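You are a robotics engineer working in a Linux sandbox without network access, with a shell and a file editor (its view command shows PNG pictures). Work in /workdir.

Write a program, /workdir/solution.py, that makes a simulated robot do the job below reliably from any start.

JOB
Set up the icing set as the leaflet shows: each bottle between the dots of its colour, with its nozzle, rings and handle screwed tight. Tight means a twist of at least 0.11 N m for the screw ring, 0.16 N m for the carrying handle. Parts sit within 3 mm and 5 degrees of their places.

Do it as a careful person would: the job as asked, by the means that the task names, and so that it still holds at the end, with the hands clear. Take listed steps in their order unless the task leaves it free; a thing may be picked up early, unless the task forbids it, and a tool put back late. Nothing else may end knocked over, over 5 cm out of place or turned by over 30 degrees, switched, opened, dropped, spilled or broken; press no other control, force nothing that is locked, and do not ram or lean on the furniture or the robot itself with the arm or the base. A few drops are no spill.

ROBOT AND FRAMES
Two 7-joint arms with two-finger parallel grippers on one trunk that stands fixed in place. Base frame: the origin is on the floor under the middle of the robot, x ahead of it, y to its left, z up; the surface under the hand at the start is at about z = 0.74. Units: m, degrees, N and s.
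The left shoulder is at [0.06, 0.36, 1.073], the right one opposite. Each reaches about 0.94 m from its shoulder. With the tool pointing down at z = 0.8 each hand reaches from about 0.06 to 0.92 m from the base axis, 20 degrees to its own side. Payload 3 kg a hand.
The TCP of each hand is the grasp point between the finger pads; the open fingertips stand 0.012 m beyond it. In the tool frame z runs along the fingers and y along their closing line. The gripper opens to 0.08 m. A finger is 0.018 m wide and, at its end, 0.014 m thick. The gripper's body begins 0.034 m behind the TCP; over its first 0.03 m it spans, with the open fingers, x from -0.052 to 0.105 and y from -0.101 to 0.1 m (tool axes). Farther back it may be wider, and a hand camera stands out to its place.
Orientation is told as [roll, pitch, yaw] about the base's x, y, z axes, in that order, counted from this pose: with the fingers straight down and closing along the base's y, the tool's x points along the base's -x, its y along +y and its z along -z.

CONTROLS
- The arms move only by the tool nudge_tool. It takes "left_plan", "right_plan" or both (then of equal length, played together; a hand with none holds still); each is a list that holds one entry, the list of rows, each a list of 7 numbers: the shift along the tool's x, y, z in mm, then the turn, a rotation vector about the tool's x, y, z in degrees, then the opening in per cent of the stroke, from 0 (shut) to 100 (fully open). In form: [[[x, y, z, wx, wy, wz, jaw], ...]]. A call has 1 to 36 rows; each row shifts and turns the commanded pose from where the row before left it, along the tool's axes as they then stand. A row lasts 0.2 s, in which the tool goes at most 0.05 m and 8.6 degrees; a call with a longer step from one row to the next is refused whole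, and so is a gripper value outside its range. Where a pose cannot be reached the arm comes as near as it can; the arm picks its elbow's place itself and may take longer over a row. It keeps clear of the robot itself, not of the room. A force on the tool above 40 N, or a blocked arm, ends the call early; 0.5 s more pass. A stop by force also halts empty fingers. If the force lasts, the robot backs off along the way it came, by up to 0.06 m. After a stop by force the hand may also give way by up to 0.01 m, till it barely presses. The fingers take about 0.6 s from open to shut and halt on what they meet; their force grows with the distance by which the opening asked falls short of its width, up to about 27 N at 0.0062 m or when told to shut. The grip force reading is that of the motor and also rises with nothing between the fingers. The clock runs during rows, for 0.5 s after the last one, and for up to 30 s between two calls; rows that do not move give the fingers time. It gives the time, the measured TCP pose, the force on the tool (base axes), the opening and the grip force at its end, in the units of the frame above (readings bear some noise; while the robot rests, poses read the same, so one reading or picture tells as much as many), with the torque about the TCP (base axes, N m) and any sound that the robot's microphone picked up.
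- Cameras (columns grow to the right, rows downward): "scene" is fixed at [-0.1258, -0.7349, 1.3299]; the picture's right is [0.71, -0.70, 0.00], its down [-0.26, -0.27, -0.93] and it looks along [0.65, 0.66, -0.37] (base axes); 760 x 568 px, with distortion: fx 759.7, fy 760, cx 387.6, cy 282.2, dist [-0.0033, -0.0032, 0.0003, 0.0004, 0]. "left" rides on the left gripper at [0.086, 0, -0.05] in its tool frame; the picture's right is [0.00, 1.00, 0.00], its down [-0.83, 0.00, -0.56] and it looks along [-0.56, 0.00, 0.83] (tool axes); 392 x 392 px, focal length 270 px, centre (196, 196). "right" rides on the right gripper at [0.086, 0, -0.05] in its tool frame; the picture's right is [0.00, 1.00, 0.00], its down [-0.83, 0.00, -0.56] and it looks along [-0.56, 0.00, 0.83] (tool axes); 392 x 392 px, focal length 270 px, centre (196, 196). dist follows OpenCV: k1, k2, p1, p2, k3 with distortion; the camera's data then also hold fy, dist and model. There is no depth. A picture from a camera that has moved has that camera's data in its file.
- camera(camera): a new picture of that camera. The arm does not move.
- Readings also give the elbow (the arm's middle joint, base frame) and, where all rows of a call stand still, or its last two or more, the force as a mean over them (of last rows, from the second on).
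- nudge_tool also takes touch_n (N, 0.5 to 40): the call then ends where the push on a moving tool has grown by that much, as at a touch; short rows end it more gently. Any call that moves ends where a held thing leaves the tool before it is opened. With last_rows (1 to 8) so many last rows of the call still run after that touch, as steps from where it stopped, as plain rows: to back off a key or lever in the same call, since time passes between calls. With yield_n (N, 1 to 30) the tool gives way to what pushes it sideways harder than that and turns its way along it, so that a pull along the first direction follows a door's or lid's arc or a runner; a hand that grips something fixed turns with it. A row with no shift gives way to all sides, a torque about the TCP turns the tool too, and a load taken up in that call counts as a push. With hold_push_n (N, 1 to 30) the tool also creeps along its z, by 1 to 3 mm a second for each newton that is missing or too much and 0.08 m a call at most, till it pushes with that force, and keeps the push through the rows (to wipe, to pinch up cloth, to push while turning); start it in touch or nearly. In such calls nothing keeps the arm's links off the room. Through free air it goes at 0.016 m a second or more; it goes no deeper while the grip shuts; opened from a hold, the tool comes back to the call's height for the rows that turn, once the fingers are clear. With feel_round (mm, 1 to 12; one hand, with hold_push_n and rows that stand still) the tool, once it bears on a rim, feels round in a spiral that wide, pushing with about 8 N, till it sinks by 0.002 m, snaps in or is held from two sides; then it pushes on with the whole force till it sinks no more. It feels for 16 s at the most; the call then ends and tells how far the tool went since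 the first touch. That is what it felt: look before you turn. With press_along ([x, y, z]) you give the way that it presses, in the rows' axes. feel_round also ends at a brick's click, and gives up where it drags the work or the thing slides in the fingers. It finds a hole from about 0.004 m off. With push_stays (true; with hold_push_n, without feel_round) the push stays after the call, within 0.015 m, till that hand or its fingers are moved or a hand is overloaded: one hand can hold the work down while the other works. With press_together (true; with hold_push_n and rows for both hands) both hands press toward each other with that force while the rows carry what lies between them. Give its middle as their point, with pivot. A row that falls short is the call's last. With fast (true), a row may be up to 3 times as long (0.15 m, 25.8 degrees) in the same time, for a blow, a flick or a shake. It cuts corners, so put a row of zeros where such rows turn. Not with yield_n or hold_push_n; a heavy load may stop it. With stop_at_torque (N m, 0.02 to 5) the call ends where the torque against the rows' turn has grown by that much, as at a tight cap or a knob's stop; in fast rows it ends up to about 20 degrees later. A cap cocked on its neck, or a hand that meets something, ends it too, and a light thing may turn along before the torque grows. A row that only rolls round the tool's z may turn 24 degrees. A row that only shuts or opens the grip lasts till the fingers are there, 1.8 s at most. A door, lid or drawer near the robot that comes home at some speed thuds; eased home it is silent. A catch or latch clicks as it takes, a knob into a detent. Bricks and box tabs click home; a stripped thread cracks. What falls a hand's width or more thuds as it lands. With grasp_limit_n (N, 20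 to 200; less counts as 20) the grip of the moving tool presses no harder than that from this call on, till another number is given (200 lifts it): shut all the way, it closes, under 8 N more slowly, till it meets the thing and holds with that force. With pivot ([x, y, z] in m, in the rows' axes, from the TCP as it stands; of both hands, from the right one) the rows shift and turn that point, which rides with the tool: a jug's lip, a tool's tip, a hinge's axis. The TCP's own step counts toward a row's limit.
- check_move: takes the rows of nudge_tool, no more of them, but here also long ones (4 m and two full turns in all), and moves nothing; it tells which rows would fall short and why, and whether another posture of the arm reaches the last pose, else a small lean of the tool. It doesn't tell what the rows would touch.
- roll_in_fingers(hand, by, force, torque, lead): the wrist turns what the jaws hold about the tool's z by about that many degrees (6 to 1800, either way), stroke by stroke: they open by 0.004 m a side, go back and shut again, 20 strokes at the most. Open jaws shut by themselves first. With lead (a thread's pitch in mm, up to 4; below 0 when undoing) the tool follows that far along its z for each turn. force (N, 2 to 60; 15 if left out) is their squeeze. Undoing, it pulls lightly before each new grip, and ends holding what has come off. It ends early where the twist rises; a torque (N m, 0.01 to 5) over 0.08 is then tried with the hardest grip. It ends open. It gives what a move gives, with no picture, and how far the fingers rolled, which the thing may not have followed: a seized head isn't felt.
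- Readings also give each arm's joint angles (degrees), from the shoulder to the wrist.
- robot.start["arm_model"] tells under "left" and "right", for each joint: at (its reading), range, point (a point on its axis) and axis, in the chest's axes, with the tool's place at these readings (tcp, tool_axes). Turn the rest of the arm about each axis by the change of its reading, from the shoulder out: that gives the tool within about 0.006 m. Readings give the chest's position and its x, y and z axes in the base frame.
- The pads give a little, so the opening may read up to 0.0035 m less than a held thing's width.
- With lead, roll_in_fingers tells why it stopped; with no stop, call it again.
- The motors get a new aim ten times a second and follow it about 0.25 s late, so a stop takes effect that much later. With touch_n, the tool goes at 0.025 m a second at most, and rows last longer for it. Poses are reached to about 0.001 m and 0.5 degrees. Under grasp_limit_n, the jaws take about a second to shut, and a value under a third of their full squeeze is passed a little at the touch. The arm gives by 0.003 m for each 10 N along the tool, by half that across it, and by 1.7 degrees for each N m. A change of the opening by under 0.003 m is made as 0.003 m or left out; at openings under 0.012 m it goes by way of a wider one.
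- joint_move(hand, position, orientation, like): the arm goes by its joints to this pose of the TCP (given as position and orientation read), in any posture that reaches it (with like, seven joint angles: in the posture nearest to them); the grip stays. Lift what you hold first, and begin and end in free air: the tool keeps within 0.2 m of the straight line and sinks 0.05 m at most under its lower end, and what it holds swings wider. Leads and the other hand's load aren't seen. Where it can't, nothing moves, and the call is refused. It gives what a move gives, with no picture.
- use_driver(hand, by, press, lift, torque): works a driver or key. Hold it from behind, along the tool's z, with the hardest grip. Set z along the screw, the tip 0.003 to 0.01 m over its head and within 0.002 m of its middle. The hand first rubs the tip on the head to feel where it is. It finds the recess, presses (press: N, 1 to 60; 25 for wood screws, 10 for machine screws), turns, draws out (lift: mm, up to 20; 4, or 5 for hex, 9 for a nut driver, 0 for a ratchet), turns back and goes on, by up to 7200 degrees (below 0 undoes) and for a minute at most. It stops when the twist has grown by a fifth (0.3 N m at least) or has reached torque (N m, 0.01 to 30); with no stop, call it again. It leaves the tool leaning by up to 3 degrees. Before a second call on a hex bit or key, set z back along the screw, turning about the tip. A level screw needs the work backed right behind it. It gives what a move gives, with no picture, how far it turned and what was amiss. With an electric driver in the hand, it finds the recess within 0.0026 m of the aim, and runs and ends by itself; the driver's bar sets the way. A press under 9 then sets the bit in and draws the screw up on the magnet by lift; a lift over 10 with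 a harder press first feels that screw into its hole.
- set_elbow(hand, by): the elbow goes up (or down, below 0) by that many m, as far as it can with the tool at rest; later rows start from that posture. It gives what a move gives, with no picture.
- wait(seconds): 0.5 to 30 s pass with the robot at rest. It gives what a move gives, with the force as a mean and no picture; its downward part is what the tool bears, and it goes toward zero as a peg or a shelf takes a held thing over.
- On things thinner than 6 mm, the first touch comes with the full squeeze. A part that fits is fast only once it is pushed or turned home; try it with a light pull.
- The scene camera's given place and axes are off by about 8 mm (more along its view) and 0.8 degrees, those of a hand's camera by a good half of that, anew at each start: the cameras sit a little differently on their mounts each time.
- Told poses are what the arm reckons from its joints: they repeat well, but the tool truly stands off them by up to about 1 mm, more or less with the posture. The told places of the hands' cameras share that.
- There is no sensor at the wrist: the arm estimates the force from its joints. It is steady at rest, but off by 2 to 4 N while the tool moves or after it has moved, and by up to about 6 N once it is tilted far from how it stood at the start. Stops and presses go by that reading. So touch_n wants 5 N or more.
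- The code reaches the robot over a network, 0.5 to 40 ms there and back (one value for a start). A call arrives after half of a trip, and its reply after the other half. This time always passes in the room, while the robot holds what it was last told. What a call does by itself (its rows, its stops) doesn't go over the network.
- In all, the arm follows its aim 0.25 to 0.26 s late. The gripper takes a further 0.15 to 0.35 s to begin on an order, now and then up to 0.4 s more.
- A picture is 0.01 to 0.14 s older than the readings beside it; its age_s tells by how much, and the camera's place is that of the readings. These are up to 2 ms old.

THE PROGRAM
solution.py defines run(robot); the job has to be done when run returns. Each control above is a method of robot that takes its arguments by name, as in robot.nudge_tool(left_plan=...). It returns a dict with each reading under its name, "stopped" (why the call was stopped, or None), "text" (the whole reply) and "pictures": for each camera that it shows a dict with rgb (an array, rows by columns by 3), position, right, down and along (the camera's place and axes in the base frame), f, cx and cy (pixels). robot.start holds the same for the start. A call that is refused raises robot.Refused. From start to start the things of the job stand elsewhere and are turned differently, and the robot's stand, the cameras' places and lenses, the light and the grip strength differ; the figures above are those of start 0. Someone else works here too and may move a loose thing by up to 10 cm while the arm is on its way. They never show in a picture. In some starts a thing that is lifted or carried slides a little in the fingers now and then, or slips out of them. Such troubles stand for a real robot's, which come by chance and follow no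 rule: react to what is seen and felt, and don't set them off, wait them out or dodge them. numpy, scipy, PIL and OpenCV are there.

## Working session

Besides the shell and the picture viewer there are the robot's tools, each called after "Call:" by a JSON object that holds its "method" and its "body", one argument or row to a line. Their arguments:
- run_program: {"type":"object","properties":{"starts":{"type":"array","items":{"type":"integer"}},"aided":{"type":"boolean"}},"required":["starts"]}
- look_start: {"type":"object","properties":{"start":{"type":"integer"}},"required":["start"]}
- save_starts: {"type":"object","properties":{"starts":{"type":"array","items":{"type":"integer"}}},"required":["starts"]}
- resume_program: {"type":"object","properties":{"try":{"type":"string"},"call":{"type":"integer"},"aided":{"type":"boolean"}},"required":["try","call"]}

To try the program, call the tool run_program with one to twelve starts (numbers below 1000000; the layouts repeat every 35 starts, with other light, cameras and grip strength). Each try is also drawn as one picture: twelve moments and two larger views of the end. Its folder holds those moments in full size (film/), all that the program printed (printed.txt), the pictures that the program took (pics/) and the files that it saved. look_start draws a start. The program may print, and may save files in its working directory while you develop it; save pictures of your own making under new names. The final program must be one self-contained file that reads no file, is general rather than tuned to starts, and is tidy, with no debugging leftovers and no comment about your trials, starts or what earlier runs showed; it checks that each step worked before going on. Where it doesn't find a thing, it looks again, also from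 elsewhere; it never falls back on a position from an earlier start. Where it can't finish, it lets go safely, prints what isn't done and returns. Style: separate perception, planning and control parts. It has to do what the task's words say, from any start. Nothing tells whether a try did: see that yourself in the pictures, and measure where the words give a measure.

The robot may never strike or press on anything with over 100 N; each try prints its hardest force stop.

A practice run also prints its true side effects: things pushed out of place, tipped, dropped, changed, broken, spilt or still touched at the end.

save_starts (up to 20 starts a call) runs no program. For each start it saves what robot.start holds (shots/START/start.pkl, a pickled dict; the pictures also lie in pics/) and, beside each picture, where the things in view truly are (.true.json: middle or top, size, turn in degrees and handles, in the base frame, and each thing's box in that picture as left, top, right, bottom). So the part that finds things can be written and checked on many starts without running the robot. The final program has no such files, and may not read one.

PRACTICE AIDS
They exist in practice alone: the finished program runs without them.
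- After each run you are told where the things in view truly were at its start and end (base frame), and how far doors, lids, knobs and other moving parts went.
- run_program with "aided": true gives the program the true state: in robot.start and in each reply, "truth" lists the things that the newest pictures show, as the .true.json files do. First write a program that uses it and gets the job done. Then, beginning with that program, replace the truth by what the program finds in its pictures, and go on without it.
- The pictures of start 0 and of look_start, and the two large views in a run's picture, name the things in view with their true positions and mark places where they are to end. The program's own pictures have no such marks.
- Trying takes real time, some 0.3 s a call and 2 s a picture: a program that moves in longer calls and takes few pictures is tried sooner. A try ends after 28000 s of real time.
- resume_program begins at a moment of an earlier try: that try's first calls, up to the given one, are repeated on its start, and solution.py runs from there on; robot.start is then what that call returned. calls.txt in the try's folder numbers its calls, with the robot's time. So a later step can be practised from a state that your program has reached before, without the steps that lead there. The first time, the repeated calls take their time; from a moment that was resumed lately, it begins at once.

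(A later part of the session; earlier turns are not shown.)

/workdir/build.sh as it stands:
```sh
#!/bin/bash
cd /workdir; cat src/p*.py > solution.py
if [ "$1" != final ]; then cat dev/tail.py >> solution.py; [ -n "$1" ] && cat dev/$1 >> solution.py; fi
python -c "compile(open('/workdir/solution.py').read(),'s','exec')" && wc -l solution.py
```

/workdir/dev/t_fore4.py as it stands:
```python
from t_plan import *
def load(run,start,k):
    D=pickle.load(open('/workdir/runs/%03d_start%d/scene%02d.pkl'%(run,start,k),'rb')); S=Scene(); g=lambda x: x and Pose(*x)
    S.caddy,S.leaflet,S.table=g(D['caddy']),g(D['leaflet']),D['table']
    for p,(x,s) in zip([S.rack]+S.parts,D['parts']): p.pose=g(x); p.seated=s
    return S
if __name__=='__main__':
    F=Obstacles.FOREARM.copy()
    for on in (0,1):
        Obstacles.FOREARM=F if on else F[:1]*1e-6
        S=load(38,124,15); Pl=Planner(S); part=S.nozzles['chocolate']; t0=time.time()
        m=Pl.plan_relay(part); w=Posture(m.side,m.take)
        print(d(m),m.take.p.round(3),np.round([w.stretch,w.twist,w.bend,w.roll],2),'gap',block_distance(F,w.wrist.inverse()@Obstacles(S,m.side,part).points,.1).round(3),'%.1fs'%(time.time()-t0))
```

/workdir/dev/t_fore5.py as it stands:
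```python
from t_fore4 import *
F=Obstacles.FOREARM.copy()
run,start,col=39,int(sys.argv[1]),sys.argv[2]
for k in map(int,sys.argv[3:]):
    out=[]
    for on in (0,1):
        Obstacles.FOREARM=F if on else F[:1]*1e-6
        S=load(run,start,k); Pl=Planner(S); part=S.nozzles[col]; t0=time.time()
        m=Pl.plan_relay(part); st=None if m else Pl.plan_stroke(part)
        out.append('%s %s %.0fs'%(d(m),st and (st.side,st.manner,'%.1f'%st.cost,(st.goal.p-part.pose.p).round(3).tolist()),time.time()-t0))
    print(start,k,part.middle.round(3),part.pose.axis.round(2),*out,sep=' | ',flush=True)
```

```bash
cd /workdir && ./J 39 150 300 680 190 | grep -v "inspect\|nudge . [0-9]* \[" | head -70
```

```text
 300.0 DROP blue nozzle after 0.148 at [0.786,-0.017,0.901]
 301.7 PRINT Setback: dropped blue nozzle.
 305.2 == search blue nozzle
 311.8 TRUE blue leaf nozzle [0.758,0.057,0.784] yaw 135.0 tilt 105 was [0.791,-0.079,0.767]
 315.5 find blue nozzle [42,43] 0.7s | 0.86 at [0.7586,0.0553,0.7815] tilt 106.8 err [0.6,-1.7,-2.5] tilt 105 | 0.50 at [0.7622,0.0462,0.7949] tilt 0.0 err [4.2,-10.8,10.9] tilt 105
 321.3 find blue nozzle [44,45] 0.7s | 0.83 at [0.7584,0.0557,0.7828] tilt 106.1 err [0.4,-1.3,-1.2] tilt 105 | 0.82 at [0.7581,0.0557,0.783] tilt 105.4 err [0.1,-1.3,-1] tilt 105
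 321.3 == search_caddy
 328.0 #179 set_e l {by: 0.15} [0.3388,0.4696,1.0796] [-0,-0,0] op 0.0566 j-4,-49,-15,158,-12,70,-10 E[-0.13,0.37,1.34] 
 335.6 == seat_nozzle green
 335.6 handover blue nozzle 2.1s None
 335.6 plan blue nozzle 2.8s None
 335.6 plan blue nozzle 3.9s None
 335.6 plan blue nozzle 5.0s None
 335.6 plan blue nozzle 5.1s None
 335.6 plan blue nozzle 3.3s None
 335.6 plan blue nozzle 5.1s None
 335.6 plan blue nozzle 5.7s None
 335.6 plan blue nozzle 6.1s None
 335.6 -- make_room blue nozzle
 335.6 -- drag blue nozzle
 378.5 #188 nudge r 9 {touch_n: 6} [0.7596,0.053,0.81] [48,0,-0] op 0.0 j23,64,2,63,61,49,-17 
 381.2 #189 nudge r 11 {touch_n: 15} [0.7897,0.0537,0.8113] [48,0,-0] op 0.0 j23,73,1,48,58,54,-11 
 382.6 == search blue nozzle
 385.0 TRUE blue leaf nozzle [0.768,0.059,0.784] yaw 35.0 tilt 105 was [0.758,0.057,0.784]
 389.4 find blue nozzle [48,49] 6.4s | 0.66 at [0.7689,0.0583,0.7815] tilt 106.1 err [0.9,-0.7,-2.5] tilt 105 | 0.65 at [0.768,0.0505,0.7908] tilt 25.9 err [-0,-8.5,6.8] tilt 105
 397.4 find blue nozzle [50,51] 1.8s | 0.84 at [0.7682,0.0579,0.7831] tilt 105.2 err [0.2,-1.1,-0.9] tilt 105 | 0.84 at [0.7682,0.0579,0.7832] tilt 105.1 err [0.2,-1.1,-0.8] tilt 105
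 397.4 handover blue nozzle 5.0s None
 397.4 plan blue nozzle 5.5s None
 397.4 plan blue nozzle 6.4s None
 397.4 plan blue nozzle 6.9s None
 397.4 plan blue nozzle 7.3s None
 397.4 plan blue nozzle 5.2s None
 397.4 plan blue nozzle 5.5s None
 397.4 plan blue nozzle 5.2s None
 397.4 plan blue nozzle 6.2s None
 397.4 -- make_room blue nozzle
 397.4 -- drag blue nozzle
 435.9 #203 nudge r 9 {touch_n: 6} [0.7591,0.0466,0.8059] [-44,-22,159] op 0.0 j9,66,24,66,39,40,-161 STOP stopped in row 9 (right hand): TOUCH 
 439.3 #205 nudge r 11 {touch_n: 15} [0.7861,0.0606,0.808] [-44,-22,159] op 0.0 j13,74,22,50,35,46,-156 
 440.6 == search blue nozzle
 451.9 TRUE blue leaf nozzle [0.793,0.065,0.784] yaw 36.0 tilt 90 was [0.768,0.059,0.784]
 455.7 find blue nozzle [52,53] 11.6s | 0.73 at [0.7931,0.0654,0.7844] tilt 84.3 err [0.1,0.4,0.4] tilt 90 | 0.73 at [0.7931,0.0654,0.7844] tilt 86.2 err [0.1,0.4,0.4] tilt 90
 470.5 find blue nozzle [54,55] 18.8s | 0.76 at [0.7919,0.0653,0.7851] tilt 89.4 err [-1.1,0.3,1.1] tilt 90 | 0.73 at [0.7919,0.0654,0.7851] tilt 90.2 err [-1.1,0.4,1.1] tilt 90
 470.5 handover blue nozzle 3.0s None
 470.5 plan blue nozzle 2.5s None
 470.5 plan blue nozzle 2.6s None
 470.5 plan blue nozzle 2.8s None
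 470.5 plan blue nozzle 2.5s None
 470.5 plan blue nozzle 3.4s None
 470.5 plan blue nozzle 3.5s None
 470.5 plan blue nozzle 3.3s None
 470.5 plan blue nozzle 1.5s None
 470.5 -- make_room blue nozzle
 470.5 -- drag blue nozzle
 513.3 #225 nudge l 9 {touch_n: 6} [0.8001,0.0678,0.8082] [-10,6,150] op 0.0 j2,70,39,59,-54,59,-165 
 516.0 #226 nudge l 11 {touch_n: 15} [0.7993,0.038,0.8062] [-10,6,150] op 0.0 j6,73,38,52,-53,62,-165 
 517.4 == search blue nozzle
 526.0 TRUE blue leaf nozzle [0.806,0.045,0.76] yaw 68.0 tilt 37 was [0.793,0.065,0.784]
 529.7 find blue nozzle [56,57] 6.0s | 0.79 at [0.8057,0.0451,0.7622] tilt 33.1 err [-0.3,0.1,2.2] tilt 37 | 0.78 at [0.8058,0.0452,0.762] tilt 33.5 err [-0.2,0.2,2] tilt 37
 540.8 find blue nozzle [58,59] 4.3s | 0.71 at [0.8059,0.0456,0.7626] tilt 35.7 err [-0.1,0.6,2.6] tilt 37 | 0.67 at [0.8059,0.0456,0.7625] tilt 35.9 err [-0.1,0.6,2.5] tilt 37
 540.8 plan blue nozzle 2.0s None
 540.8 plan blue nozzle 1.6s None
 540.8 -- make_room blue nozzle
 540.8 -- drag blue nozzle
 586.0 #245 nudge r 9 {touch_n: 6} [0.8086,0.0503,0.7942] [-32,-17,125] op 0.0 j16,72,19,58,13,24,-113 STOP stopped in row 9 (right hand): TOUCH 
 589.4 #247 nudge r 11 {touch_n: 15} [0.8247,0.0223,0.7963] [-32,-17,125] op 0.0 j14,72,20,57,13,25,-115 
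 590.7 == search blue nozzle
 595.8 TRUE blue leaf nozzle [0.815,0.034,0.76] yaw 69.0 tilt 0 was [0.806,0.045,0.76]
 599.3 find blue nozzle [60,61] 0.7s | 0.87 at [0.8167,0.0312,0.7601] tilt 0.0 err [1.7,-2.8,0.1] tilt 0 | 0.54 at [0.8197,0.0396,0.7489] tilt 107.6 err [4.7,5.6,-11.1] tilt 0
 606.2 find blue nozzle [62,63] 6.0s | 0.76 at [0.8162,0.0324,0.7601] tilt 0.1 err [1.2,-1.6,0.1] tilt 0 | 0.74 at [0.8162,0.0324,0.7602] tilt 0.1 err [1.2,-1.6,0.2] tilt 0
```

```bash
cd /workdir/dev && pkill -f t_fore5; sleep 1; (timeout 500 python t_fore5.py 150 green 27 > /tmp/g1.txt 2>&1 &); timeout 500 python t_fore5.py 157 chocolate 14 22; sleep 5; cat /tmp/g1.txt; cd ..; ./J 39 157 815 885 200 | grep -v "plan\|handover"
```

```text
157 | 14 | [ 0.755 -0.039  0.748] | [ 0.57 -0.78 -0.26] | None ('left', 'hook', '13.8', [-0.092, 0.092, 0.0]) 19s | None ('left', 'hook', '13.8', [-0.092, 0.092, 0.0]) 20s
157 | 22 | [ 0.755 -0.039  0.748] | [ 0.57 -0.78 -0.26] | r4.0/-106 None 13s | r4.0/-106 None 10s
150 | 27 | [0.836 0.055 0.749] | [ 0.04  0.96 -0.26] | None None 21s | None None 26s
 815.2 #372 nudge r 4 [0.5606,-0.1015,0.9705] [-0,-0,70] op 0.0498 j6,10,21,122,-5,48,-39 
 815.2 -- make_room silver nozzle
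 815.2 -- relay silver nozzle
 815.2 -- take silver nozzle
 847.3 #373 nudge r 9 [0.6536,-0.0623,0.9137] [-1,1,8] op 0.0498 j18,31,10,99,-7,52,23 
 849.8 #374 nudge r 9 [0.7472,-0.0244,0.8557] [-2,-1,-53] op 0.0498 j27,56,-2,64,0,62,80 
 849.8 TRUE carrying handle [0.56,-0.102,0.81] yaw -63.0 tilt 0 was [0.56,-0.101,0.85]
 851.3 #376 nudge r 3 [0.7476,-0.0256,0.7958] [-4,-2,-53] op 0.0367 j28,63,-2,59,-0,61,80 
 854.7 #377 nudge r 15 {touch_n: 12} [0.7478,-0.0267,0.7683] [-3,-2,-53] op 0.0367 j28,66,-2,58,-0,59,80 STOP stopped in row 14 (right hand): TOUCH 
 854.7 PRINT Setback: the fingers met something on the way to the silver nozzle.
 855.4 #378 nudge r 1 [0.7473,-0.0265,0.7684] [-3,-2,-53] op 0.0366 j28,66,-2,58,0,59,80 
 856.8 #379 nudge r 4 [0.7499,-0.0206,0.8676] [-4,-2,-53] op 0.0367 j28,58,-3,58,0,67,80 
 856.8 == search silver nozzle
 858.8 #380 nudge r 7 [0.6971,-0.0238,0.9655] [-0,6,-15] op 0.0796 j22,40,7,74,-0,70,43 
 860.8 #382 nudge r 7 [0.7181,-0.0626,0.9663] [0,5,31] op 0.0796 j16,41,12,74,-8,71,-2 
 862.6 #383 nudge r 6 [0.7349,-0.0964,0.9661] [0,6,70] op 0.0796 j11,41,16,74,-16,71,-40 
 862.6 find silver nozzle [85,86] 29.1s | 0.52 at [0.7564,-0.041,0.7503] tilt 111.9 err [0.4,-0,1.3] tilt 105 | 0.50 at [0.7564,-0.0419,0.7513] tilt 92.8 err [0.4,-0.9,2.3] tilt 105
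 862.6 -- inspect silver nozzle
 878.6 #385 nudge r 5 [0.7464,-0.0619,0.8586] [0,-1,65] op 0.0796 j12,51,16,74,-14,56,-35 
 880.8 #387 nudge r 7 [0.7413,-0.047,0.8594] [0,-1,19] op 0.0796 j19,50,7,74,-7,56,9 
 882.8 #388 nudge r 7 [0.7352,-0.0312,0.8591] [-0,-1,-25] op 0.0796 j27,50,-1,73,-0,56,52 
 882.8 find silver nozzle [87,88] 18.8s | 0.63 at [0.7565,-0.0411,0.7497] tilt 106.7 err [0.5,-0.1,0.7] tilt 105 | 0.61 at [0.7567,-0.041,0.7491] tilt 104.7 err [0.7,-0,0.1] tilt 105
 882.8 STEP silver nozzle FAILED tries 4 367s
 882.8 == screw_ring pink
 882.8 -- take ring
```

```bash
cd /workdir && pgrep -af "t_fore" ; ./build.sh final && cp solution.py final_v11.py && awk 'length>120' solution.py | wc -l && grep -c "development harness\|practice build\|open(" solution.py; python -m pyflakes solution.py 2>&1 | head; diff final_v10.py solution.py | grep -c '^[<>]'
```

```text
2357 solution.py
0
0
python3.13: No module named pyflakes
69
```

Call:
{"method": "run_program", "body": {
  "starts": [234,235,236,237,238,239,240,241,242,243,244,247],
  "aided": false
}}

```text
start 234: the program ran to its end; ended at 1684 s after 320 calls; force stops 0; side effects: none; picture: runs/040_start234/film.png
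truly, at the start (base frame, m): marble caddy middle [0.563, 0.197, 0.764], turned -79.0 degrees; chocolate icing bottle middle [0.578, 0.485, 0.789], turned -73.0 degrees; silver star nozzle middle [0.768, -0.044, 0.767], turned -106.0 degrees; pink icing bottle middle [0.642, 0.378, 0.789], turned -92.0 degrees; gold round nozzle middle [0.799, 0.062, 0.767], turned -106.0 degrees; green icing bottle middle [0.494, 0.366, 0.789], turned -127.0 degrees; blue leaf nozzle middle [0.784, 0.009, 0.767], turned -106.0 degrees; screw ring middle [0.602, 0.043, 0.747], turned 28.0 degrees; screw ring middle [0.553, -0.03, 0.747], turned 172.0 degrees; screw ring middle [0.539, -0.085, 0.747], turned -74.0 degrees; carrying handle middle [0.752, -0.099, 0.824], turned -106.0 degrees; icing set leaflet middle [0.822, 0.375, 0.873], turned -85.0 degrees; nozzle rack middle [0.775, -0.02, 0.753], turned -106.0 degrees
truly, at the end (base frame, m): marble caddy middle [0.563, 0.197, 0.764], turned -79.0 degrees; chocolate icing bottle middle [0.581, 0.25, 0.799], turned -18.0 degrees; silver star nozzle middle [0.582, 0.25, 0.861], turned -134.0 degrees; pink icing bottle middle [0.508, 0.187, 0.799], turned -168.0 degrees; gold round nozzle middle [0.508, 0.186, 0.861], turned -37.0 degrees; green icing bottle middle [0.6, 0.155, 0.799], turned -138.0 degrees; blue leaf nozzle middle [0.6, 0.154, 0.861], turned -147.0 degrees; screw ring middle [0.508, 0.187, 0.846], turned 35.0 degrees; screw ring middle [0.6, 0.155, 0.846], turned 168.0 degrees; screw ring middle [0.581, 0.25, 0.846], turned -58.0 degrees; carrying handle middle [0.563, 0.197, 0.845], turned -78.0 degrees
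Setback: the fingers did not close on the handle.
Setback: the handle left its thread.
Setback: the handle left its thread.
Setback: the handle did not run down its thread.
The icing set is assembled.

start 235: the program ran to its end; ended at 1076 s after 384 calls; force stops 0; side effects: none; picture: runs/040_start235/film.png
truly, at the start (base frame, m): marble caddy middle [0.627, 0.204, 0.764], turned 83.0 degrees; chocolate icing bottle middle [0.745, 0.482, 0.789], turned -42.0 degrees; silver star nozzle middle [0.771, -0.116, 0.767], turned -118.0 degrees; pink icing bottle middle [0.683, 0.388, 0.789], turned -71.0 degrees; gold round nozzle middle [0.823, -0.019, 0.767], turned -118.0 degrees; green icing bottle middle [0.586, 0.362, 0.789], turned -170.0 degrees; blue leaf nozzle middle [0.797, -0.067, 0.767], turned -118.0 degrees; screw ring middle [0.617, 0.038, 0.747], turned 165.0 degrees; screw ring middle [0.552, 0.036, 0.747], turned 15.0 degrees; screw ring middle [0.522, -0.115, 0.747], turned -69.0 degrees; carrying handle middle [0.726, -0.175, 0.772], turned 29.0 degrees; icing set leaflet middle [0.903, 0.442, 0.873], turned -91.0 degrees; nozzle rack middle [0.783, -0.094, 0.753], turned -118.0 degrees
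truly, at the end (base frame, m): marble caddy middle [0.627, 0.204, 0.764], turned 83.0 degrees; chocolate icing bottle middle [0.593, 0.159, 0.799], turned -38.0 degrees; silver star nozzle middle [0.593, 0.159, 0.861], turned -149.0 degrees; pink icing bottle middle [0.682, 0.197, 0.799], turned 82.0 degrees; gold round nozzle middle [0.683, 0.197, 0.861], turned -95.0 degrees; green icing bottle middle [0.605, 0.256, 0.799], turned -156.0 degrees; blue leaf nozzle middle [0.605, 0.256, 0.861], turned -95.0 degrees; screw ring middle [0.682, 0.197, 0.846], turned 139.0 degrees; screw ring middle [0.605, 0.256, 0.846], turned 19.0 degrees; screw ring middle [0.593, 0.159, 0.846], turned -16.0 degrees; carrying handle middle [0.627, 0.204, 0.845], turned 150.0 degrees
Setback: stopped in row 6 (left hand): the held thing left the tool; the commanded pose is now the measured one.
Setback: stopped in row 6 (left hand): the held thing left the tool; the commanded pose is now the measured one.
Setback: stopped in row 6 (right hand): the held thing left the tool; the commanded pose is now the measured one.
Setback: stopped in row 6 (left hand): the held thing left the tool; the commanded pose is now the measured one.
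Setback: stopped in row 8 (left hand): the held thing left the tool; the commanded pose is now the measured one.
The icing set is assembled.

start 236: the program ran to its end; ended at 879 s after 275 calls; force stops 0; side effects: none; picture: runs/040_start236/film.png
truly, at the start (base frame, m): marble caddy middle [0.725, 0.193, 0.764], turned -88.0 degrees; chocolate icing bottle middle [0.629, 0.478, 0.789], turned 107.0 degrees; silver star nozzle middle [0.771, -0.122, 0.767], turned -99.0 degrees; pink icing bottle middle [0.774, 0.395, 0.789], turned -119.0 degrees; gold round nozzle middle [0.789, -0.014, 0.767], turned -99.0 degrees; green icing bottle middle [0.553, 0.347, 0.789], turned -98.0 degrees; blue leaf nozzle middle [0.78, -0.068, 0.767], turned -99.0 degrees; screw ring middle [0.691, 0.015, 0.747], turned -74.0 degrees; screw ring middle [0.659, -0.061, 0.747], turned -104.0 degrees; screw ring middle [0.689, -0.129, 0.747], turned -99.0 degrees; carrying handle middle [0.752, -0.196, 0.76], turned -79.0 degrees; nozzle rack middle [0.775, -0.098, 0.753], turned -99.0 degrees; icing set leaflet middle [0.948, 0.268, 0.873], turned -89.0 degrees
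truly, at the end (base frame, m): marble caddy middle [0.725, 0.193, 0.764], turned -88.0 degrees; chocolate icing bottle middle [0.752, 0.243, 0.799], turned 152.0 degrees; silver star nozzle middle [0.752, 0.243, 0.861], turned -113.0 degrees; pink icing bottle middle [0.669, 0.191, 0.799], turned -177.0 degrees; gold round nozzle middle [0.669, 0.191, 0.861], turned -99.0 degrees; green icing bottle middle [0.755, 0.145, 0.799], turned -148.0 degrees; blue leaf nozzle middle [0.755, 0.145, 0.861], turned -86.0 degrees; screw ring middle [0.669, 0.191, 0.846], turned -120.0 degrees; screw ring middle [0.755, 0.145, 0.846], turned -101.0 degrees; screw ring middle [0.752, 0.243, 0.846], turned -29.0 degrees; carrying handle middle [0.725, 0.193, 0.845], turned 125.0 degrees
Setback: the fingers did not close on the blue nozzle.
Setback: the fingers did not close on the ring.
The icing set is assembled.

start 237: the program ran to its end; ended at 850 s after 245 calls; force stops 0; side effects: none; picture: runs/040_start237/film.png
truly, at the start (base frame, m): marble caddy middle [0.699, 0.158, 0.764], turned -81.0 degrees; chocolate icing bottle middle [0.754, 0.421, 0.789], turned -123.0 degrees; silver star nozzle middle [0.835, -0.157, 0.767], turned -70.0 degrees; pink icing bottle middle [0.755, 0.326, 0.789], turned -79.0 degrees; gold round nozzle middle [0.798, -0.053, 0.767], turned -70.0 degrees; green icing bottle middle [0.534, 0.277, 0.789], turned -88.0 degrees; blue leaf nozzle middle [0.817, -0.105, 0.767], turned -70.0 degrees; screw ring middle [0.53, 0.03, 0.747], turned -115.0 degrees; screw ring middle [0.612, -0.102, 0.747], turned -109.0 degrees; screw ring middle [0.674, -0.044, 0.747], turned 139.0 degrees; carrying handle middle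 [0.861, -0.195, 0.761], turned -159.0 degrees
truly, at the end (base frame, m): marble caddy middle [0.699, 0.158, 0.764], turned -81.0 degrees; chocolate icing bottle middle [0.719, 0.21, 0.799], turned -110.0 degrees; silver star nozzle middle [0.719, 0.21, 0.861], turned -11.0 degrees; pink icing bottle middle [0.643, 0.15, 0.799], turned -80.0 degrees; gold round nozzle middle [0.643, 0.15, 0.861], turned -63.0 degrees; green icing bottle middle [0.734, 0.115, 0.799], turned -51.0 degrees; blue leaf nozzle middle [0.734, 0.115, 0.861], turned -22.0 degrees; screw ring middle [0.643, 0.15, 0.846], turned -131.0 degrees; screw ring middle [0.719, 0.21, 0.846], turned -103.0 degrees; screw ring middle [0.734, 0.115, 0.846], turned 143.0 degrees; carrying handle middle [0.699, 0.158, 0.845], turned 162.0 degrees
Setback: the fingers met something on the way to the silver nozzle.
The icing set is assembled.

start 238: the program ran to its end; ended at 702 s after 214 calls; force stops 0; side effects: none; picture: runs/040_start238/film.png
truly, at the start (base frame, m): marble caddy middle [0.694, 0.017, 0.764], turned 179.0 degrees; chocolate icing bottle middle [0.692, 0.36, 0.789], turned -107.0 degrees; silver star nozzle middle [0.837, -0.27, 0.767], turned -89.0 degrees; pink icing bottle middle [0.753, 0.155, 0.789], turned -71.0 degrees; gold round nozzle middle [0.836, -0.16, 0.767], turned -89.0 degrees; green icing bottle middle [0.653, 0.226, 0.789], turned -18.0 degrees; blue leaf nozzle middle [0.836, -0.215, 0.767], turned -89.0 degrees; screw ring middle [0.707, -0.113, 0.747], turned -94.0 degrees; screw ring middle [0.628, -0.159, 0.747], turned -78.0 degrees; screw ring middle [0.761, -0.222, 0.747], turned -60.0 degrees; carrying handle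 middle [0.837, -0.328, 0.824], turned -89.0 degrees; nozzle rack middle [0.837, -0.245, 0.753], turned -89.0 degrees
truly, at the end (base frame, m): marble caddy middle [0.694, 0.017, 0.764], turned 179.0 degrees; chocolate icing bottle middle [0.743, -0.012, 0.799], turned -121.0 degrees; silver star nozzle middle [0.743, -0.012, 0.861], turned 42.0 degrees; pink icing bottle middle [0.694, 0.073, 0.799], turned -91.0 degrees; gold round nozzle middle [0.694, 0.073, 0.861], turned -65.0 degrees; green icing bottle middle [0.645, -0.011, 0.799], turned -61.0 degrees; blue leaf nozzle middle [0.645, -0.011, 0.861], turned -141.0 degrees; screw ring middle [0.694, 0.073, 0.846], turned -110.0 degrees; screw ring middle [0.645, -0.011, 0.846], turned -75.0 degrees; screw ring middle [0.743, -0.012, 0.846], turned -38.0 degrees; carrying handle middle [0.694, 0.017, 0.845], turned -57.0 degrees
The icing set is assembled.

start 239: the program ran to its end; ended at 767 s after 232 calls; force stops 0; side effects: none; picture: runs/040_start239/film.png
truly, at the start (base frame, m): marble caddy middle [0.494, 0.111, 0.764], turned 91.0 degrees; chocolate icing bottle middle [0.609, 0.377, 0.789], turned -109.0 degrees; silver star nozzle middle [0.691, -0.168, 0.767], turned -99.0 degrees; pink icing bottle middle [0.644, 0.303, 0.789], turned 175.0 degrees; gold round nozzle middle [0.708, -0.059, 0.767], turned -99.0 degrees; green icing bottle middle [0.529, 0.274, 0.789], turned -5.0 degrees; blue leaf nozzle middle [0.7, -0.114, 0.767], turned -99.0 degrees; screw ring middle [0.639, 0.02, 0.747], turned -86.0 degrees; screw ring middle [0.549, -0.1, 0.747], turned -85.0 degrees; screw ring middle [0.564, -0.222, 0.747], turned 118.0 degrees; carrying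 handle middle [0.683, -0.226, 0.824], turned -99.0 degrees; icing set leaflet middle [0.839, 0.343, 0.873], turned -92.0 degrees; nozzle rack middle [0.695, -0.143, 0.753], turned -99.0 degrees
truly, at the end (base frame, m): marble caddy middle [0.494, 0.111, 0.764], turned 91.0 degrees; chocolate icing bottle middle [0.466, 0.062, 0.799], turned 150.0 degrees; silver star nozzle middle [0.465, 0.062, 0.861], turned -151.0 degrees; pink icing bottle middle [0.55, 0.112, 0.799], turned 92.0 degrees; gold round nozzle middle [0.549, 0.112, 0.861], turned -76.0 degrees; green icing bottle middle [0.465, 0.159, 0.799], turned 32.0 degrees; blue leaf nozzle middle [0.464, 0.159, 0.861], turned -46.0 degrees; screw ring middle [0.55, 0.112, 0.846], turned -103.0 degrees; screw ring middle [0.465, 0.159, 0.846], turned -79.0 degrees; screw ring middle [0.466, 0.062, 0.846], turned 152.0 degrees; carrying handle middle [0.494, 0.111, 0.845], turned -62.0 degrees
Setback: stopped in row 3 (right hand): the held thing left the tool; the commanded pose is now the measured one.
The icing set is assembled.

start 240: the program ran to its end; ended at 702 s after 203 calls; force stops 0; side effects: none; picture: runs/040_start240/film.png
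truly, at the start (base frame, m): marble caddy middle [0.546, 0.077, 0.764], turned -95.0 degrees; chocolate icing bottle middle [0.681, 0.449, 0.789], turned 65.0 degrees; silver star nozzle middle [0.714, -0.176, 0.767], turned -104.0 degrees; pink icing bottle middle [0.685, 0.226, 0.789], turned -70.0 degrees; gold round nozzle middle [0.74, -0.069, 0.767], turned -104.0 degrees; green icing bottle middle [0.577, 0.234, 0.789], turned 98.0 degrees; blue leaf nozzle middle [0.727, -0.122, 0.767], turned -104.0 degrees; screw ring middle [0.525, -0.074, 0.747], turned -70.0 degrees; screw ring middle [0.536, -0.143, 0.747], turned -128.0 degrees; screw ring middle [0.479, -0.204, 0.747], turned -74.0 degrees; carrying handle middle [0.7, -0.232, 0.824], turned -104.0 degrees; icing set leaflet middle [0.845, 0.284, 0.873], turned -88.0 degrees; nozzle rack middle [0.72, -0.151, 0.753], turned -104.0 degrees
truly, at the end (base frame, m): marble caddy middle [0.546, 0.077, 0.764], turned -95.0 degrees; chocolate icing bottle middle [0.578, 0.124, 0.799], turned 57.0 degrees; silver star nozzle middle [0.578, 0.124, 0.861], turned -135.0 degrees; pink icing bottle middle [0.49, 0.082, 0.799], turned -94.0 degrees; gold round nozzle middle [0.49, 0.082, 0.861], turned -76.0 degrees; green icing bottle middle [0.57, 0.026, 0.799], turned 116.0 degrees; blue leaf nozzle middle [0.57, 0.026, 0.861], turned -74.0 degrees; screw ring middle [0.49, 0.082, 0.846], turned -96.0 degrees; screw ring middle [0.57, 0.026, 0.846], turned -137.0 degrees; screw ring middle [0.578, 0.124, 0.846], turned -58.0 degrees; carrying handle middle [0.546, 0.077, 0.845], turned -74.0 degrees
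The icing set is assembled.

start 241: the program ran to its end; ended at 682 s after 205 calls; force stops 0; side effects: none; picture: runs/040_start241/film.png
truly, at the start (base frame, m): marble caddy middle [0.684, 0.114, 0.764], turned -171.0 degrees; chocolate icing bottle middle [0.806, 0.399, 0.789], turned 94.0 degrees; silver star nozzle middle [0.781, -0.203, 0.767], turned -92.0 degrees; pink icing bottle middle [0.747, 0.32, 0.789], turned -106.0 degrees; gold round nozzle middle [0.784, -0.093, 0.767], turned -92.0 degrees; green icing bottle middle [0.604, 0.292, 0.789], turned -98.0 degrees; blue leaf nozzle middle [0.782, -0.148, 0.767], turned -92.0 degrees; screw ring middle [0.613, -0.037, 0.747], turned -101.0 degrees; screw ring middle [0.68, -0.114, 0.747], turned 51.0 degrees; screw ring middle [0.585, -0.16, 0.747], turned -69.0 degrees; carrying handle middle [0.779, -0.261, 0.824], turned -92.0 degrees; nozzle rack middle [0.781, -0.178, 0.753], turned -92.0 degrees
truly, at the end (base frame, m): marble caddy middle [0.684, 0.114, 0.764], turned -171.0 degrees; chocolate icing bottle middle [0.736, 0.094, 0.799], turned -21.0 degrees; silver star nozzle middle [0.736, 0.094, 0.861], turned 28.0 degrees; pink icing bottle middle [0.675, 0.17, 0.799], turned -81.0 degrees; gold round nozzle middle [0.676, 0.17, 0.861], turned -84.0 degrees; green icing bottle middle [0.64, 0.079, 0.799], turned -52.0 degrees; blue leaf nozzle middle [0.64, 0.079, 0.861], turned -73.0 degrees; screw ring middle [0.675, 0.17, 0.846], turned -114.0 degrees; screw ring middle [0.64, 0.079, 0.846], turned 43.0 degrees; screw ring middle [0.736, 0.094, 0.846], turned -50.0 degrees; carrying handle middle [0.684, 0.114, 0.845], turned -60.0 degrees
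The icing set is assembled.

start 242: the program ran to its end; ended at 742 s after 232 calls; force stops 0; side effects: none; picture: runs/040_start242/film.png
truly, at the start (base frame, m): marble caddy middle [0.57, 0.122, 0.764], turned -177.0 degrees; chocolate icing bottle middle [0.632, 0.407, 0.789], turned -94.0 degrees; silver star nozzle middle [0.739, -0.131, 0.767], turned -62.0 degrees; pink icing bottle middle [0.671, 0.284, 0.789], turned -96.0 degrees; gold round nozzle middle [0.687, -0.034, 0.767], turned -62.0 degrees; green icing bottle middle [0.59, 0.325, 0.789], turned 83.0 degrees; blue leaf nozzle middle [0.713, -0.082, 0.767], turned -62.0 degrees; screw ring middle [0.427, 0.098, 0.747], turned -88.0 degrees; screw ring middle [0.499, -0.106, 0.747], turned -105.0 degrees; screw ring middle [0.533, -0.012, 0.747], turned -6.0 degrees; carrying handle middle [0.766, -0.182, 0.824], turned -62.0 degrees; nozzle rack middle [0.727, -0.109, 0.753], turned -62.0 degrees; icing set leaflet middle [0.844, 0.346, 0.873], turned -97.0 degrees
truly, at the end (base frame, m): marble caddy middle [0.57, 0.122, 0.764], turned -177.0 degrees; chocolate icing bottle middle [0.62, 0.097, 0.799], turned -117.0 degrees; silver star nozzle middle [0.62, 0.097, 0.861], turned -123.0 degrees; pink icing bottle middle [0.568, 0.178, 0.799], turned -176.0 degrees; gold round nozzle middle [0.568, 0.178, 0.861], turned -39.0 degrees; green icing bottle middle [0.523, 0.092, 0.799], turned 123.0 degrees; blue leaf nozzle middle [0.523, 0.092, 0.861], turned -42.0 degrees; screw ring middle [0.568, 0.178, 0.846], turned -45.0 degrees; screw ring middle [0.62, 0.097, 0.846], turned -105.0 degrees; screw ring middle [0.523, 0.092, 0.846], turned -12.0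 degrees; carrying handle middle [0.57, 0.122, 0.845], turned -31.0 degrees
Setback: the fingers did not close on the ring.
The icing set is assembled.

start 243: the program ran to its end; ended at 757 s after 222 calls; force stops 0; side effects: none; picture: runs/040_start243/film.png
truly, at the start (base frame, m): marble caddy middle [0.59, 0.091, 0.764], turned 160.0 degrees; chocolate icing bottle middle [0.711, 0.34, 0.789], turned -47.0 degrees; silver star nozzle middle [0.765, -0.212, 0.767], turned -115.0 degrees; pink icing bottle middle [0.723, 0.259, 0.789], turned 146.0 degrees; gold round nozzle middle [0.811, -0.112, 0.767], turned -115.0 degrees; green icing bottle middle [0.536, 0.301, 0.789], turned -116.0 degrees; blue leaf nozzle middle [0.788, -0.162, 0.767], turned -115.0 degrees; screw ring middle [0.609, -0.066, 0.747], turned -98.0 degrees; screw ring middle [0.54, -0.138, 0.747], turned -103.0 degrees; screw ring middle [0.623, -0.159, 0.747], turned -112.0 degrees; carrying handle middle [0.741, -0.265, 0.824], turned -115.0 degrees; icing set leaflet middle [0.886, 0.17, 0.873], turned -90.0 degrees; nozzle rack middle [0.776, -0.189, 0.753], turned -115.0 degrees
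truly, at the end (base frame, m): marble caddy middle [0.59, 0.091, 0.764], turned 160.0 degrees; chocolate icing bottle middle [0.626, 0.048, 0.799], turned -50.0 degrees; silver star nozzle middle [0.626, 0.048, 0.861], turned -124.0 degrees; pink icing bottle middle [0.609, 0.143, 0.799], turned 68.0 degrees; gold round nozzle middle [0.609, 0.143, 0.861], turned -76.0 degrees; green icing bottle middle [0.535, 0.081, 0.799], turned -171.0 degrees; blue leaf nozzle middle [0.535, 0.081, 0.861], turned -94.0 degrees; screw ring middle [0.609, 0.143, 0.846], turned -115.0 degrees; screw ring middle [0.535, 0.081, 0.846], turned -111.0 degrees; screw ring middle [0.626, 0.048, 0.846], turned -110.0 degrees; carrying handle middle [0.59, 0.091, 0.845], turned -76.0 degrees
Setback: stopped in row 3 (left hand): the held thing left the tool; the commanded pose is now the measured one.
The icing set is assembled.

start 244: the program ran to its end; ended at 743 s after 221 calls; force stops 0; side effects: none; picture: runs/040_start244/film.png
truly, at the start (base frame, m): marble caddy middle [0.52, 0.224, 0.764], turned 179.0 degrees; chocolate icing bottle middle [0.562, 0.498, 0.789], turned -85.0 degrees; silver star nozzle middle [0.743, 0.035, 0.767], turned -81.0 degrees; pink icing bottle middle [0.727, 0.382, 0.789], turned 109.0 degrees; gold round nozzle middle [0.727, 0.144, 0.767], turned -81.0 degrees; green icing bottle middle [0.745, 0.276, 0.789], turned -99.0 degrees; blue leaf nozzle middle [0.735, 0.09, 0.767], turned -81.0 degrees; screw ring middle [0.64, 0.081, 0.747], turned -107.0 degrees; screw ring middle [0.542, 0.066, 0.747], turned -90.0 degrees; screw ring middle [0.656, -0.087, 0.747], turned -79.0 degrees; carrying handle middle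 [0.752, -0.022, 0.824], turned -81.0 degrees
truly, at the end (base frame, m): marble caddy middle [0.52, 0.224, 0.764], turned 179.0 degrees; chocolate icing bottle middle [0.568, 0.195, 0.799], turned -120.0 degrees; silver star nozzle middle [0.568, 0.194, 0.861], turned -93.0 degrees; pink icing bottle middle [0.521, 0.28, 0.799], turned 90.0 degrees; gold round nozzle middle [0.521, 0.28, 0.861], turned -84.0 degrees; green icing bottle middle [0.472, 0.197, 0.799], turned -149.0 degrees; blue leaf nozzle middle [0.472, 0.197, 0.861], turned -81.0 degrees; screw ring middle [0.472, 0.197, 0.846], turned -103.0 degrees; screw ring middle [0.521, 0.28, 0.846], turned -93.0 degrees; screw ring middle [0.568, 0.195, 0.846], turned -49.0 degrees; carrying handle middle [0.52, 0.224, 0.845], turned -53.0 degrees
Setback: stopped in row 3 (left hand): the held thing left the tool; the commanded pose is now the measured one.
The icing set is assembled.

start 247: the program ran to its end; ended at 729 s after 213 calls; force stops 0; side effects: none; picture: runs/040_start247/film.png
truly, at the start (base frame, m): marble caddy middle [0.598, 0.048, 0.764], turned -91.0 degrees; chocolate icing bottle middle [0.63, 0.328, 0.789], turned -57.0 degrees; silver star nozzle middle [0.664, -0.203, 0.767], turned -88.0 degrees; pink icing bottle middle [0.655, 0.24, 0.789], turned -74.0 degrees; gold round nozzle middle [0.66, -0.093, 0.767], turned -88.0 degrees; green icing bottle middle [0.487, 0.198, 0.789], turned -158.0 degrees; blue leaf nozzle middle [0.662, -0.148, 0.767], turned -88.0 degrees; screw ring middle [0.462, -0.115, 0.747], turned -156.0 degrees; screw ring middle [0.524, -0.09, 0.747], turned -62.0 degrees; screw ring middle [0.566, -0.261, 0.747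], turned -85.0 degrees; carrying handle middle [0.665, -0.261, 0.824], turned -88.0 degrees; nozzle rack middle [0.663, -0.178, 0.753], turned -88.0 degrees; icing set leaflet middle [0.832, 0.143, 0.873], turned -85.0 degrees
truly, at the end (base frame, m): marble caddy middle [0.598, 0.048, 0.764], turned -91.0 degrees; chocolate icing bottle middle [0.626, 0.096, 0.799], turned -29.0 degrees; silver star nozzle middle [0.626, 0.096, 0.861], turned -12.0 degrees; pink icing bottle middle [0.541, 0.049, 0.799], turned -90.0 degrees; gold round nozzle middle [0.542, 0.049, 0.861], turned -68.0 degrees; green icing bottle middle [0.625, -0.001, 0.799], turned -150.0 degrees; blue leaf nozzle middle [0.626, -0.001, 0.861], turned -64.0 degrees; screw ring middle [0.625, -0.001, 0.846], turned -160.0 degrees; screw ring middle [0.541, 0.049, 0.846], turned -58.0 degrees; screw ring middle [0.626, 0.096, 0.846], turned -44.0 degrees; carrying handle middle [0.598, 0.048, 0.845], turned -57.0 degrees
The icing set is assembled.
```

```bash
cd /workdir && ls runs/040_start234 | head; wc -l runs/040_start234/calls.txt; awk 'NR>175' runs/040_start234/calls.txt | cut -c1-230 | grep -v "camera" | head -130
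```

```text
calls.txt
film
film.png
pics
printed.txt
solution.py
320 runs/040_start234/calls.txt
177 453.9 s nudge_tool
178 457.2 s nudge_tool
179 459.0 s nudge_tool
180 460.2 s nudge_tool
181 466.2 s nudge_tool
183 467.1 s nudge_tool
184 470.9 s nudge_tool
185 472.0 s nudge_tool
186 472.8 s nudge_tool
187 516.5 s roll_in_fingers
188 542.4 s roll_in_fingers
189 555.1 s roll_in_fingers
190 556.3 s nudge_tool
191 557.6 s nudge_tool
193 559.6 s nudge_tool
194 561.4 s nudge_tool
195 565.4 s nudge_tool
197 566.7 s nudge_tool
198 570.1 s nudge_tool
199 571.2 s nudge_tool
200 572.4 s nudge_tool
201 579.2 s nudge_tool
203 580.4 s nudge_tool
204 582.3 s nudge_tool
205 583.4 s nudge_tool
206 584.1 s nudge_tool
207 637.4 s roll_in_fingers
208 691.0 s roll_in_fingers
209 763.4 s roll_in_fingers
210 781.9 s roll_in_fingers
211 852.3 s roll_in_fingers
212 892.6 s roll_in_fingers
213 893.3 s nudge_tool
214 894.6 s nudge_tool
215 896.0 s nudge_tool
216 898.2 s nudge_tool
217 900.2 s nudge_tool
218 902.3 s nudge_tool
219 905.1 s nudge_tool
221 907.2 s nudge_tool
222 908.9 s nudge_tool
224 920.1 s nudge_tool
226 922.5 s nudge_tool
227 924.9 s nudge_tool
229 945.8 s nudge_tool
230 948.1 s nudge_tool
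232 949.5 s nudge_tool
233 952.9 s nudge_tool
234 968.4 s roll_in_fingers
235 978.3 s roll_in_fingers
236 1015.0 s roll_in_fingers
237 1036.8 s roll_in_fingers
238 1100.0 s roll_in_fingers
239 1118.1 s roll_in_fingers
240 1120.2 s roll_in_fingers
241 1121.5 s nudge_tool
242 1122.6 s nudge_tool
243 1123.3 s nudge_tool
244 1125.6 s nudge_tool
245 1127.7 s nudge_tool
246 1129.9 s nudge_tool
248 1131.9 s nudge_tool
249 1133.7 s nudge_tool
251 1144.1 s nudge_tool
253 1146.6 s nudge_tool
254 1148.9 s nudge_tool
256 1170.4 s nudge_tool
257 1172.8 s nudge_tool
259 1174.2 s nudge_tool
260 1177.5 s nudge_tool
261 1192.7 s roll_in_fingers
262 1212.7 s roll_in_fingers
263 1249.5 s roll_in_fingers
264 1259.4 s roll_in_fingers
265 1335.5 s roll_in_fingers
266 1337.5 s roll_in_fingers
267 1338.8 s nudge_tool
268 1340.0 s nudge_tool
269 1340.7 s nudge_tool
270 1342.9 s nudge_tool
271 1345.0 s nudge_tool
272 1347.1 s nudge_tool
274 1349.2 s nudge_tool
275 1351.0 s nudge_tool
277 1361.8 s nudge_tool
279 1364.2 s nudge_tool
280 1366.6 s nudge_tool
282 1383.9 s nudge_tool
283 1386.2 s nudge_tool
285 1387.6 s nudge_tool
286 1391.0 s nudge_tool
287 1422.2 s roll_in_fingers
288 1490.9 s roll_in_fingers
289 1492.8 s nudge_tool
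290 1493.8 s nudge_tool
291 1495.0 s nudge_tool
292 1496.3 s nudge_tool
293 1498.9 s nudge_tool
295 1501.0 s nudge_tool
296 1502.7 s nudge_tool
298 1513.8 s nudge_tool
300 1515.9 s nudge_tool
301 1517.9 s nudge_tool
303 1536.3 s nudge_tool
304 1538.6 s nudge_tool
306 1540.0 s nudge_tool
307 1543.3 s nudge_tool
308 1593.1 s roll_in_fingers
309 1610.8 s roll_in_fingers
310 1658.4 s roll_in_fingers
311 1673.8 s roll_in_fingers
312 1675.1 s nudge_tool
313 1676.2 s nudge_tool
314 1676.9 s nudge_tool
316 1678.7 s nudge_tool
317 1680.2 s nudge_tool
318 1681.9 s nudge_tool
319 1682.9 s set_elbow
320 1683.6 s nudge_tool
```

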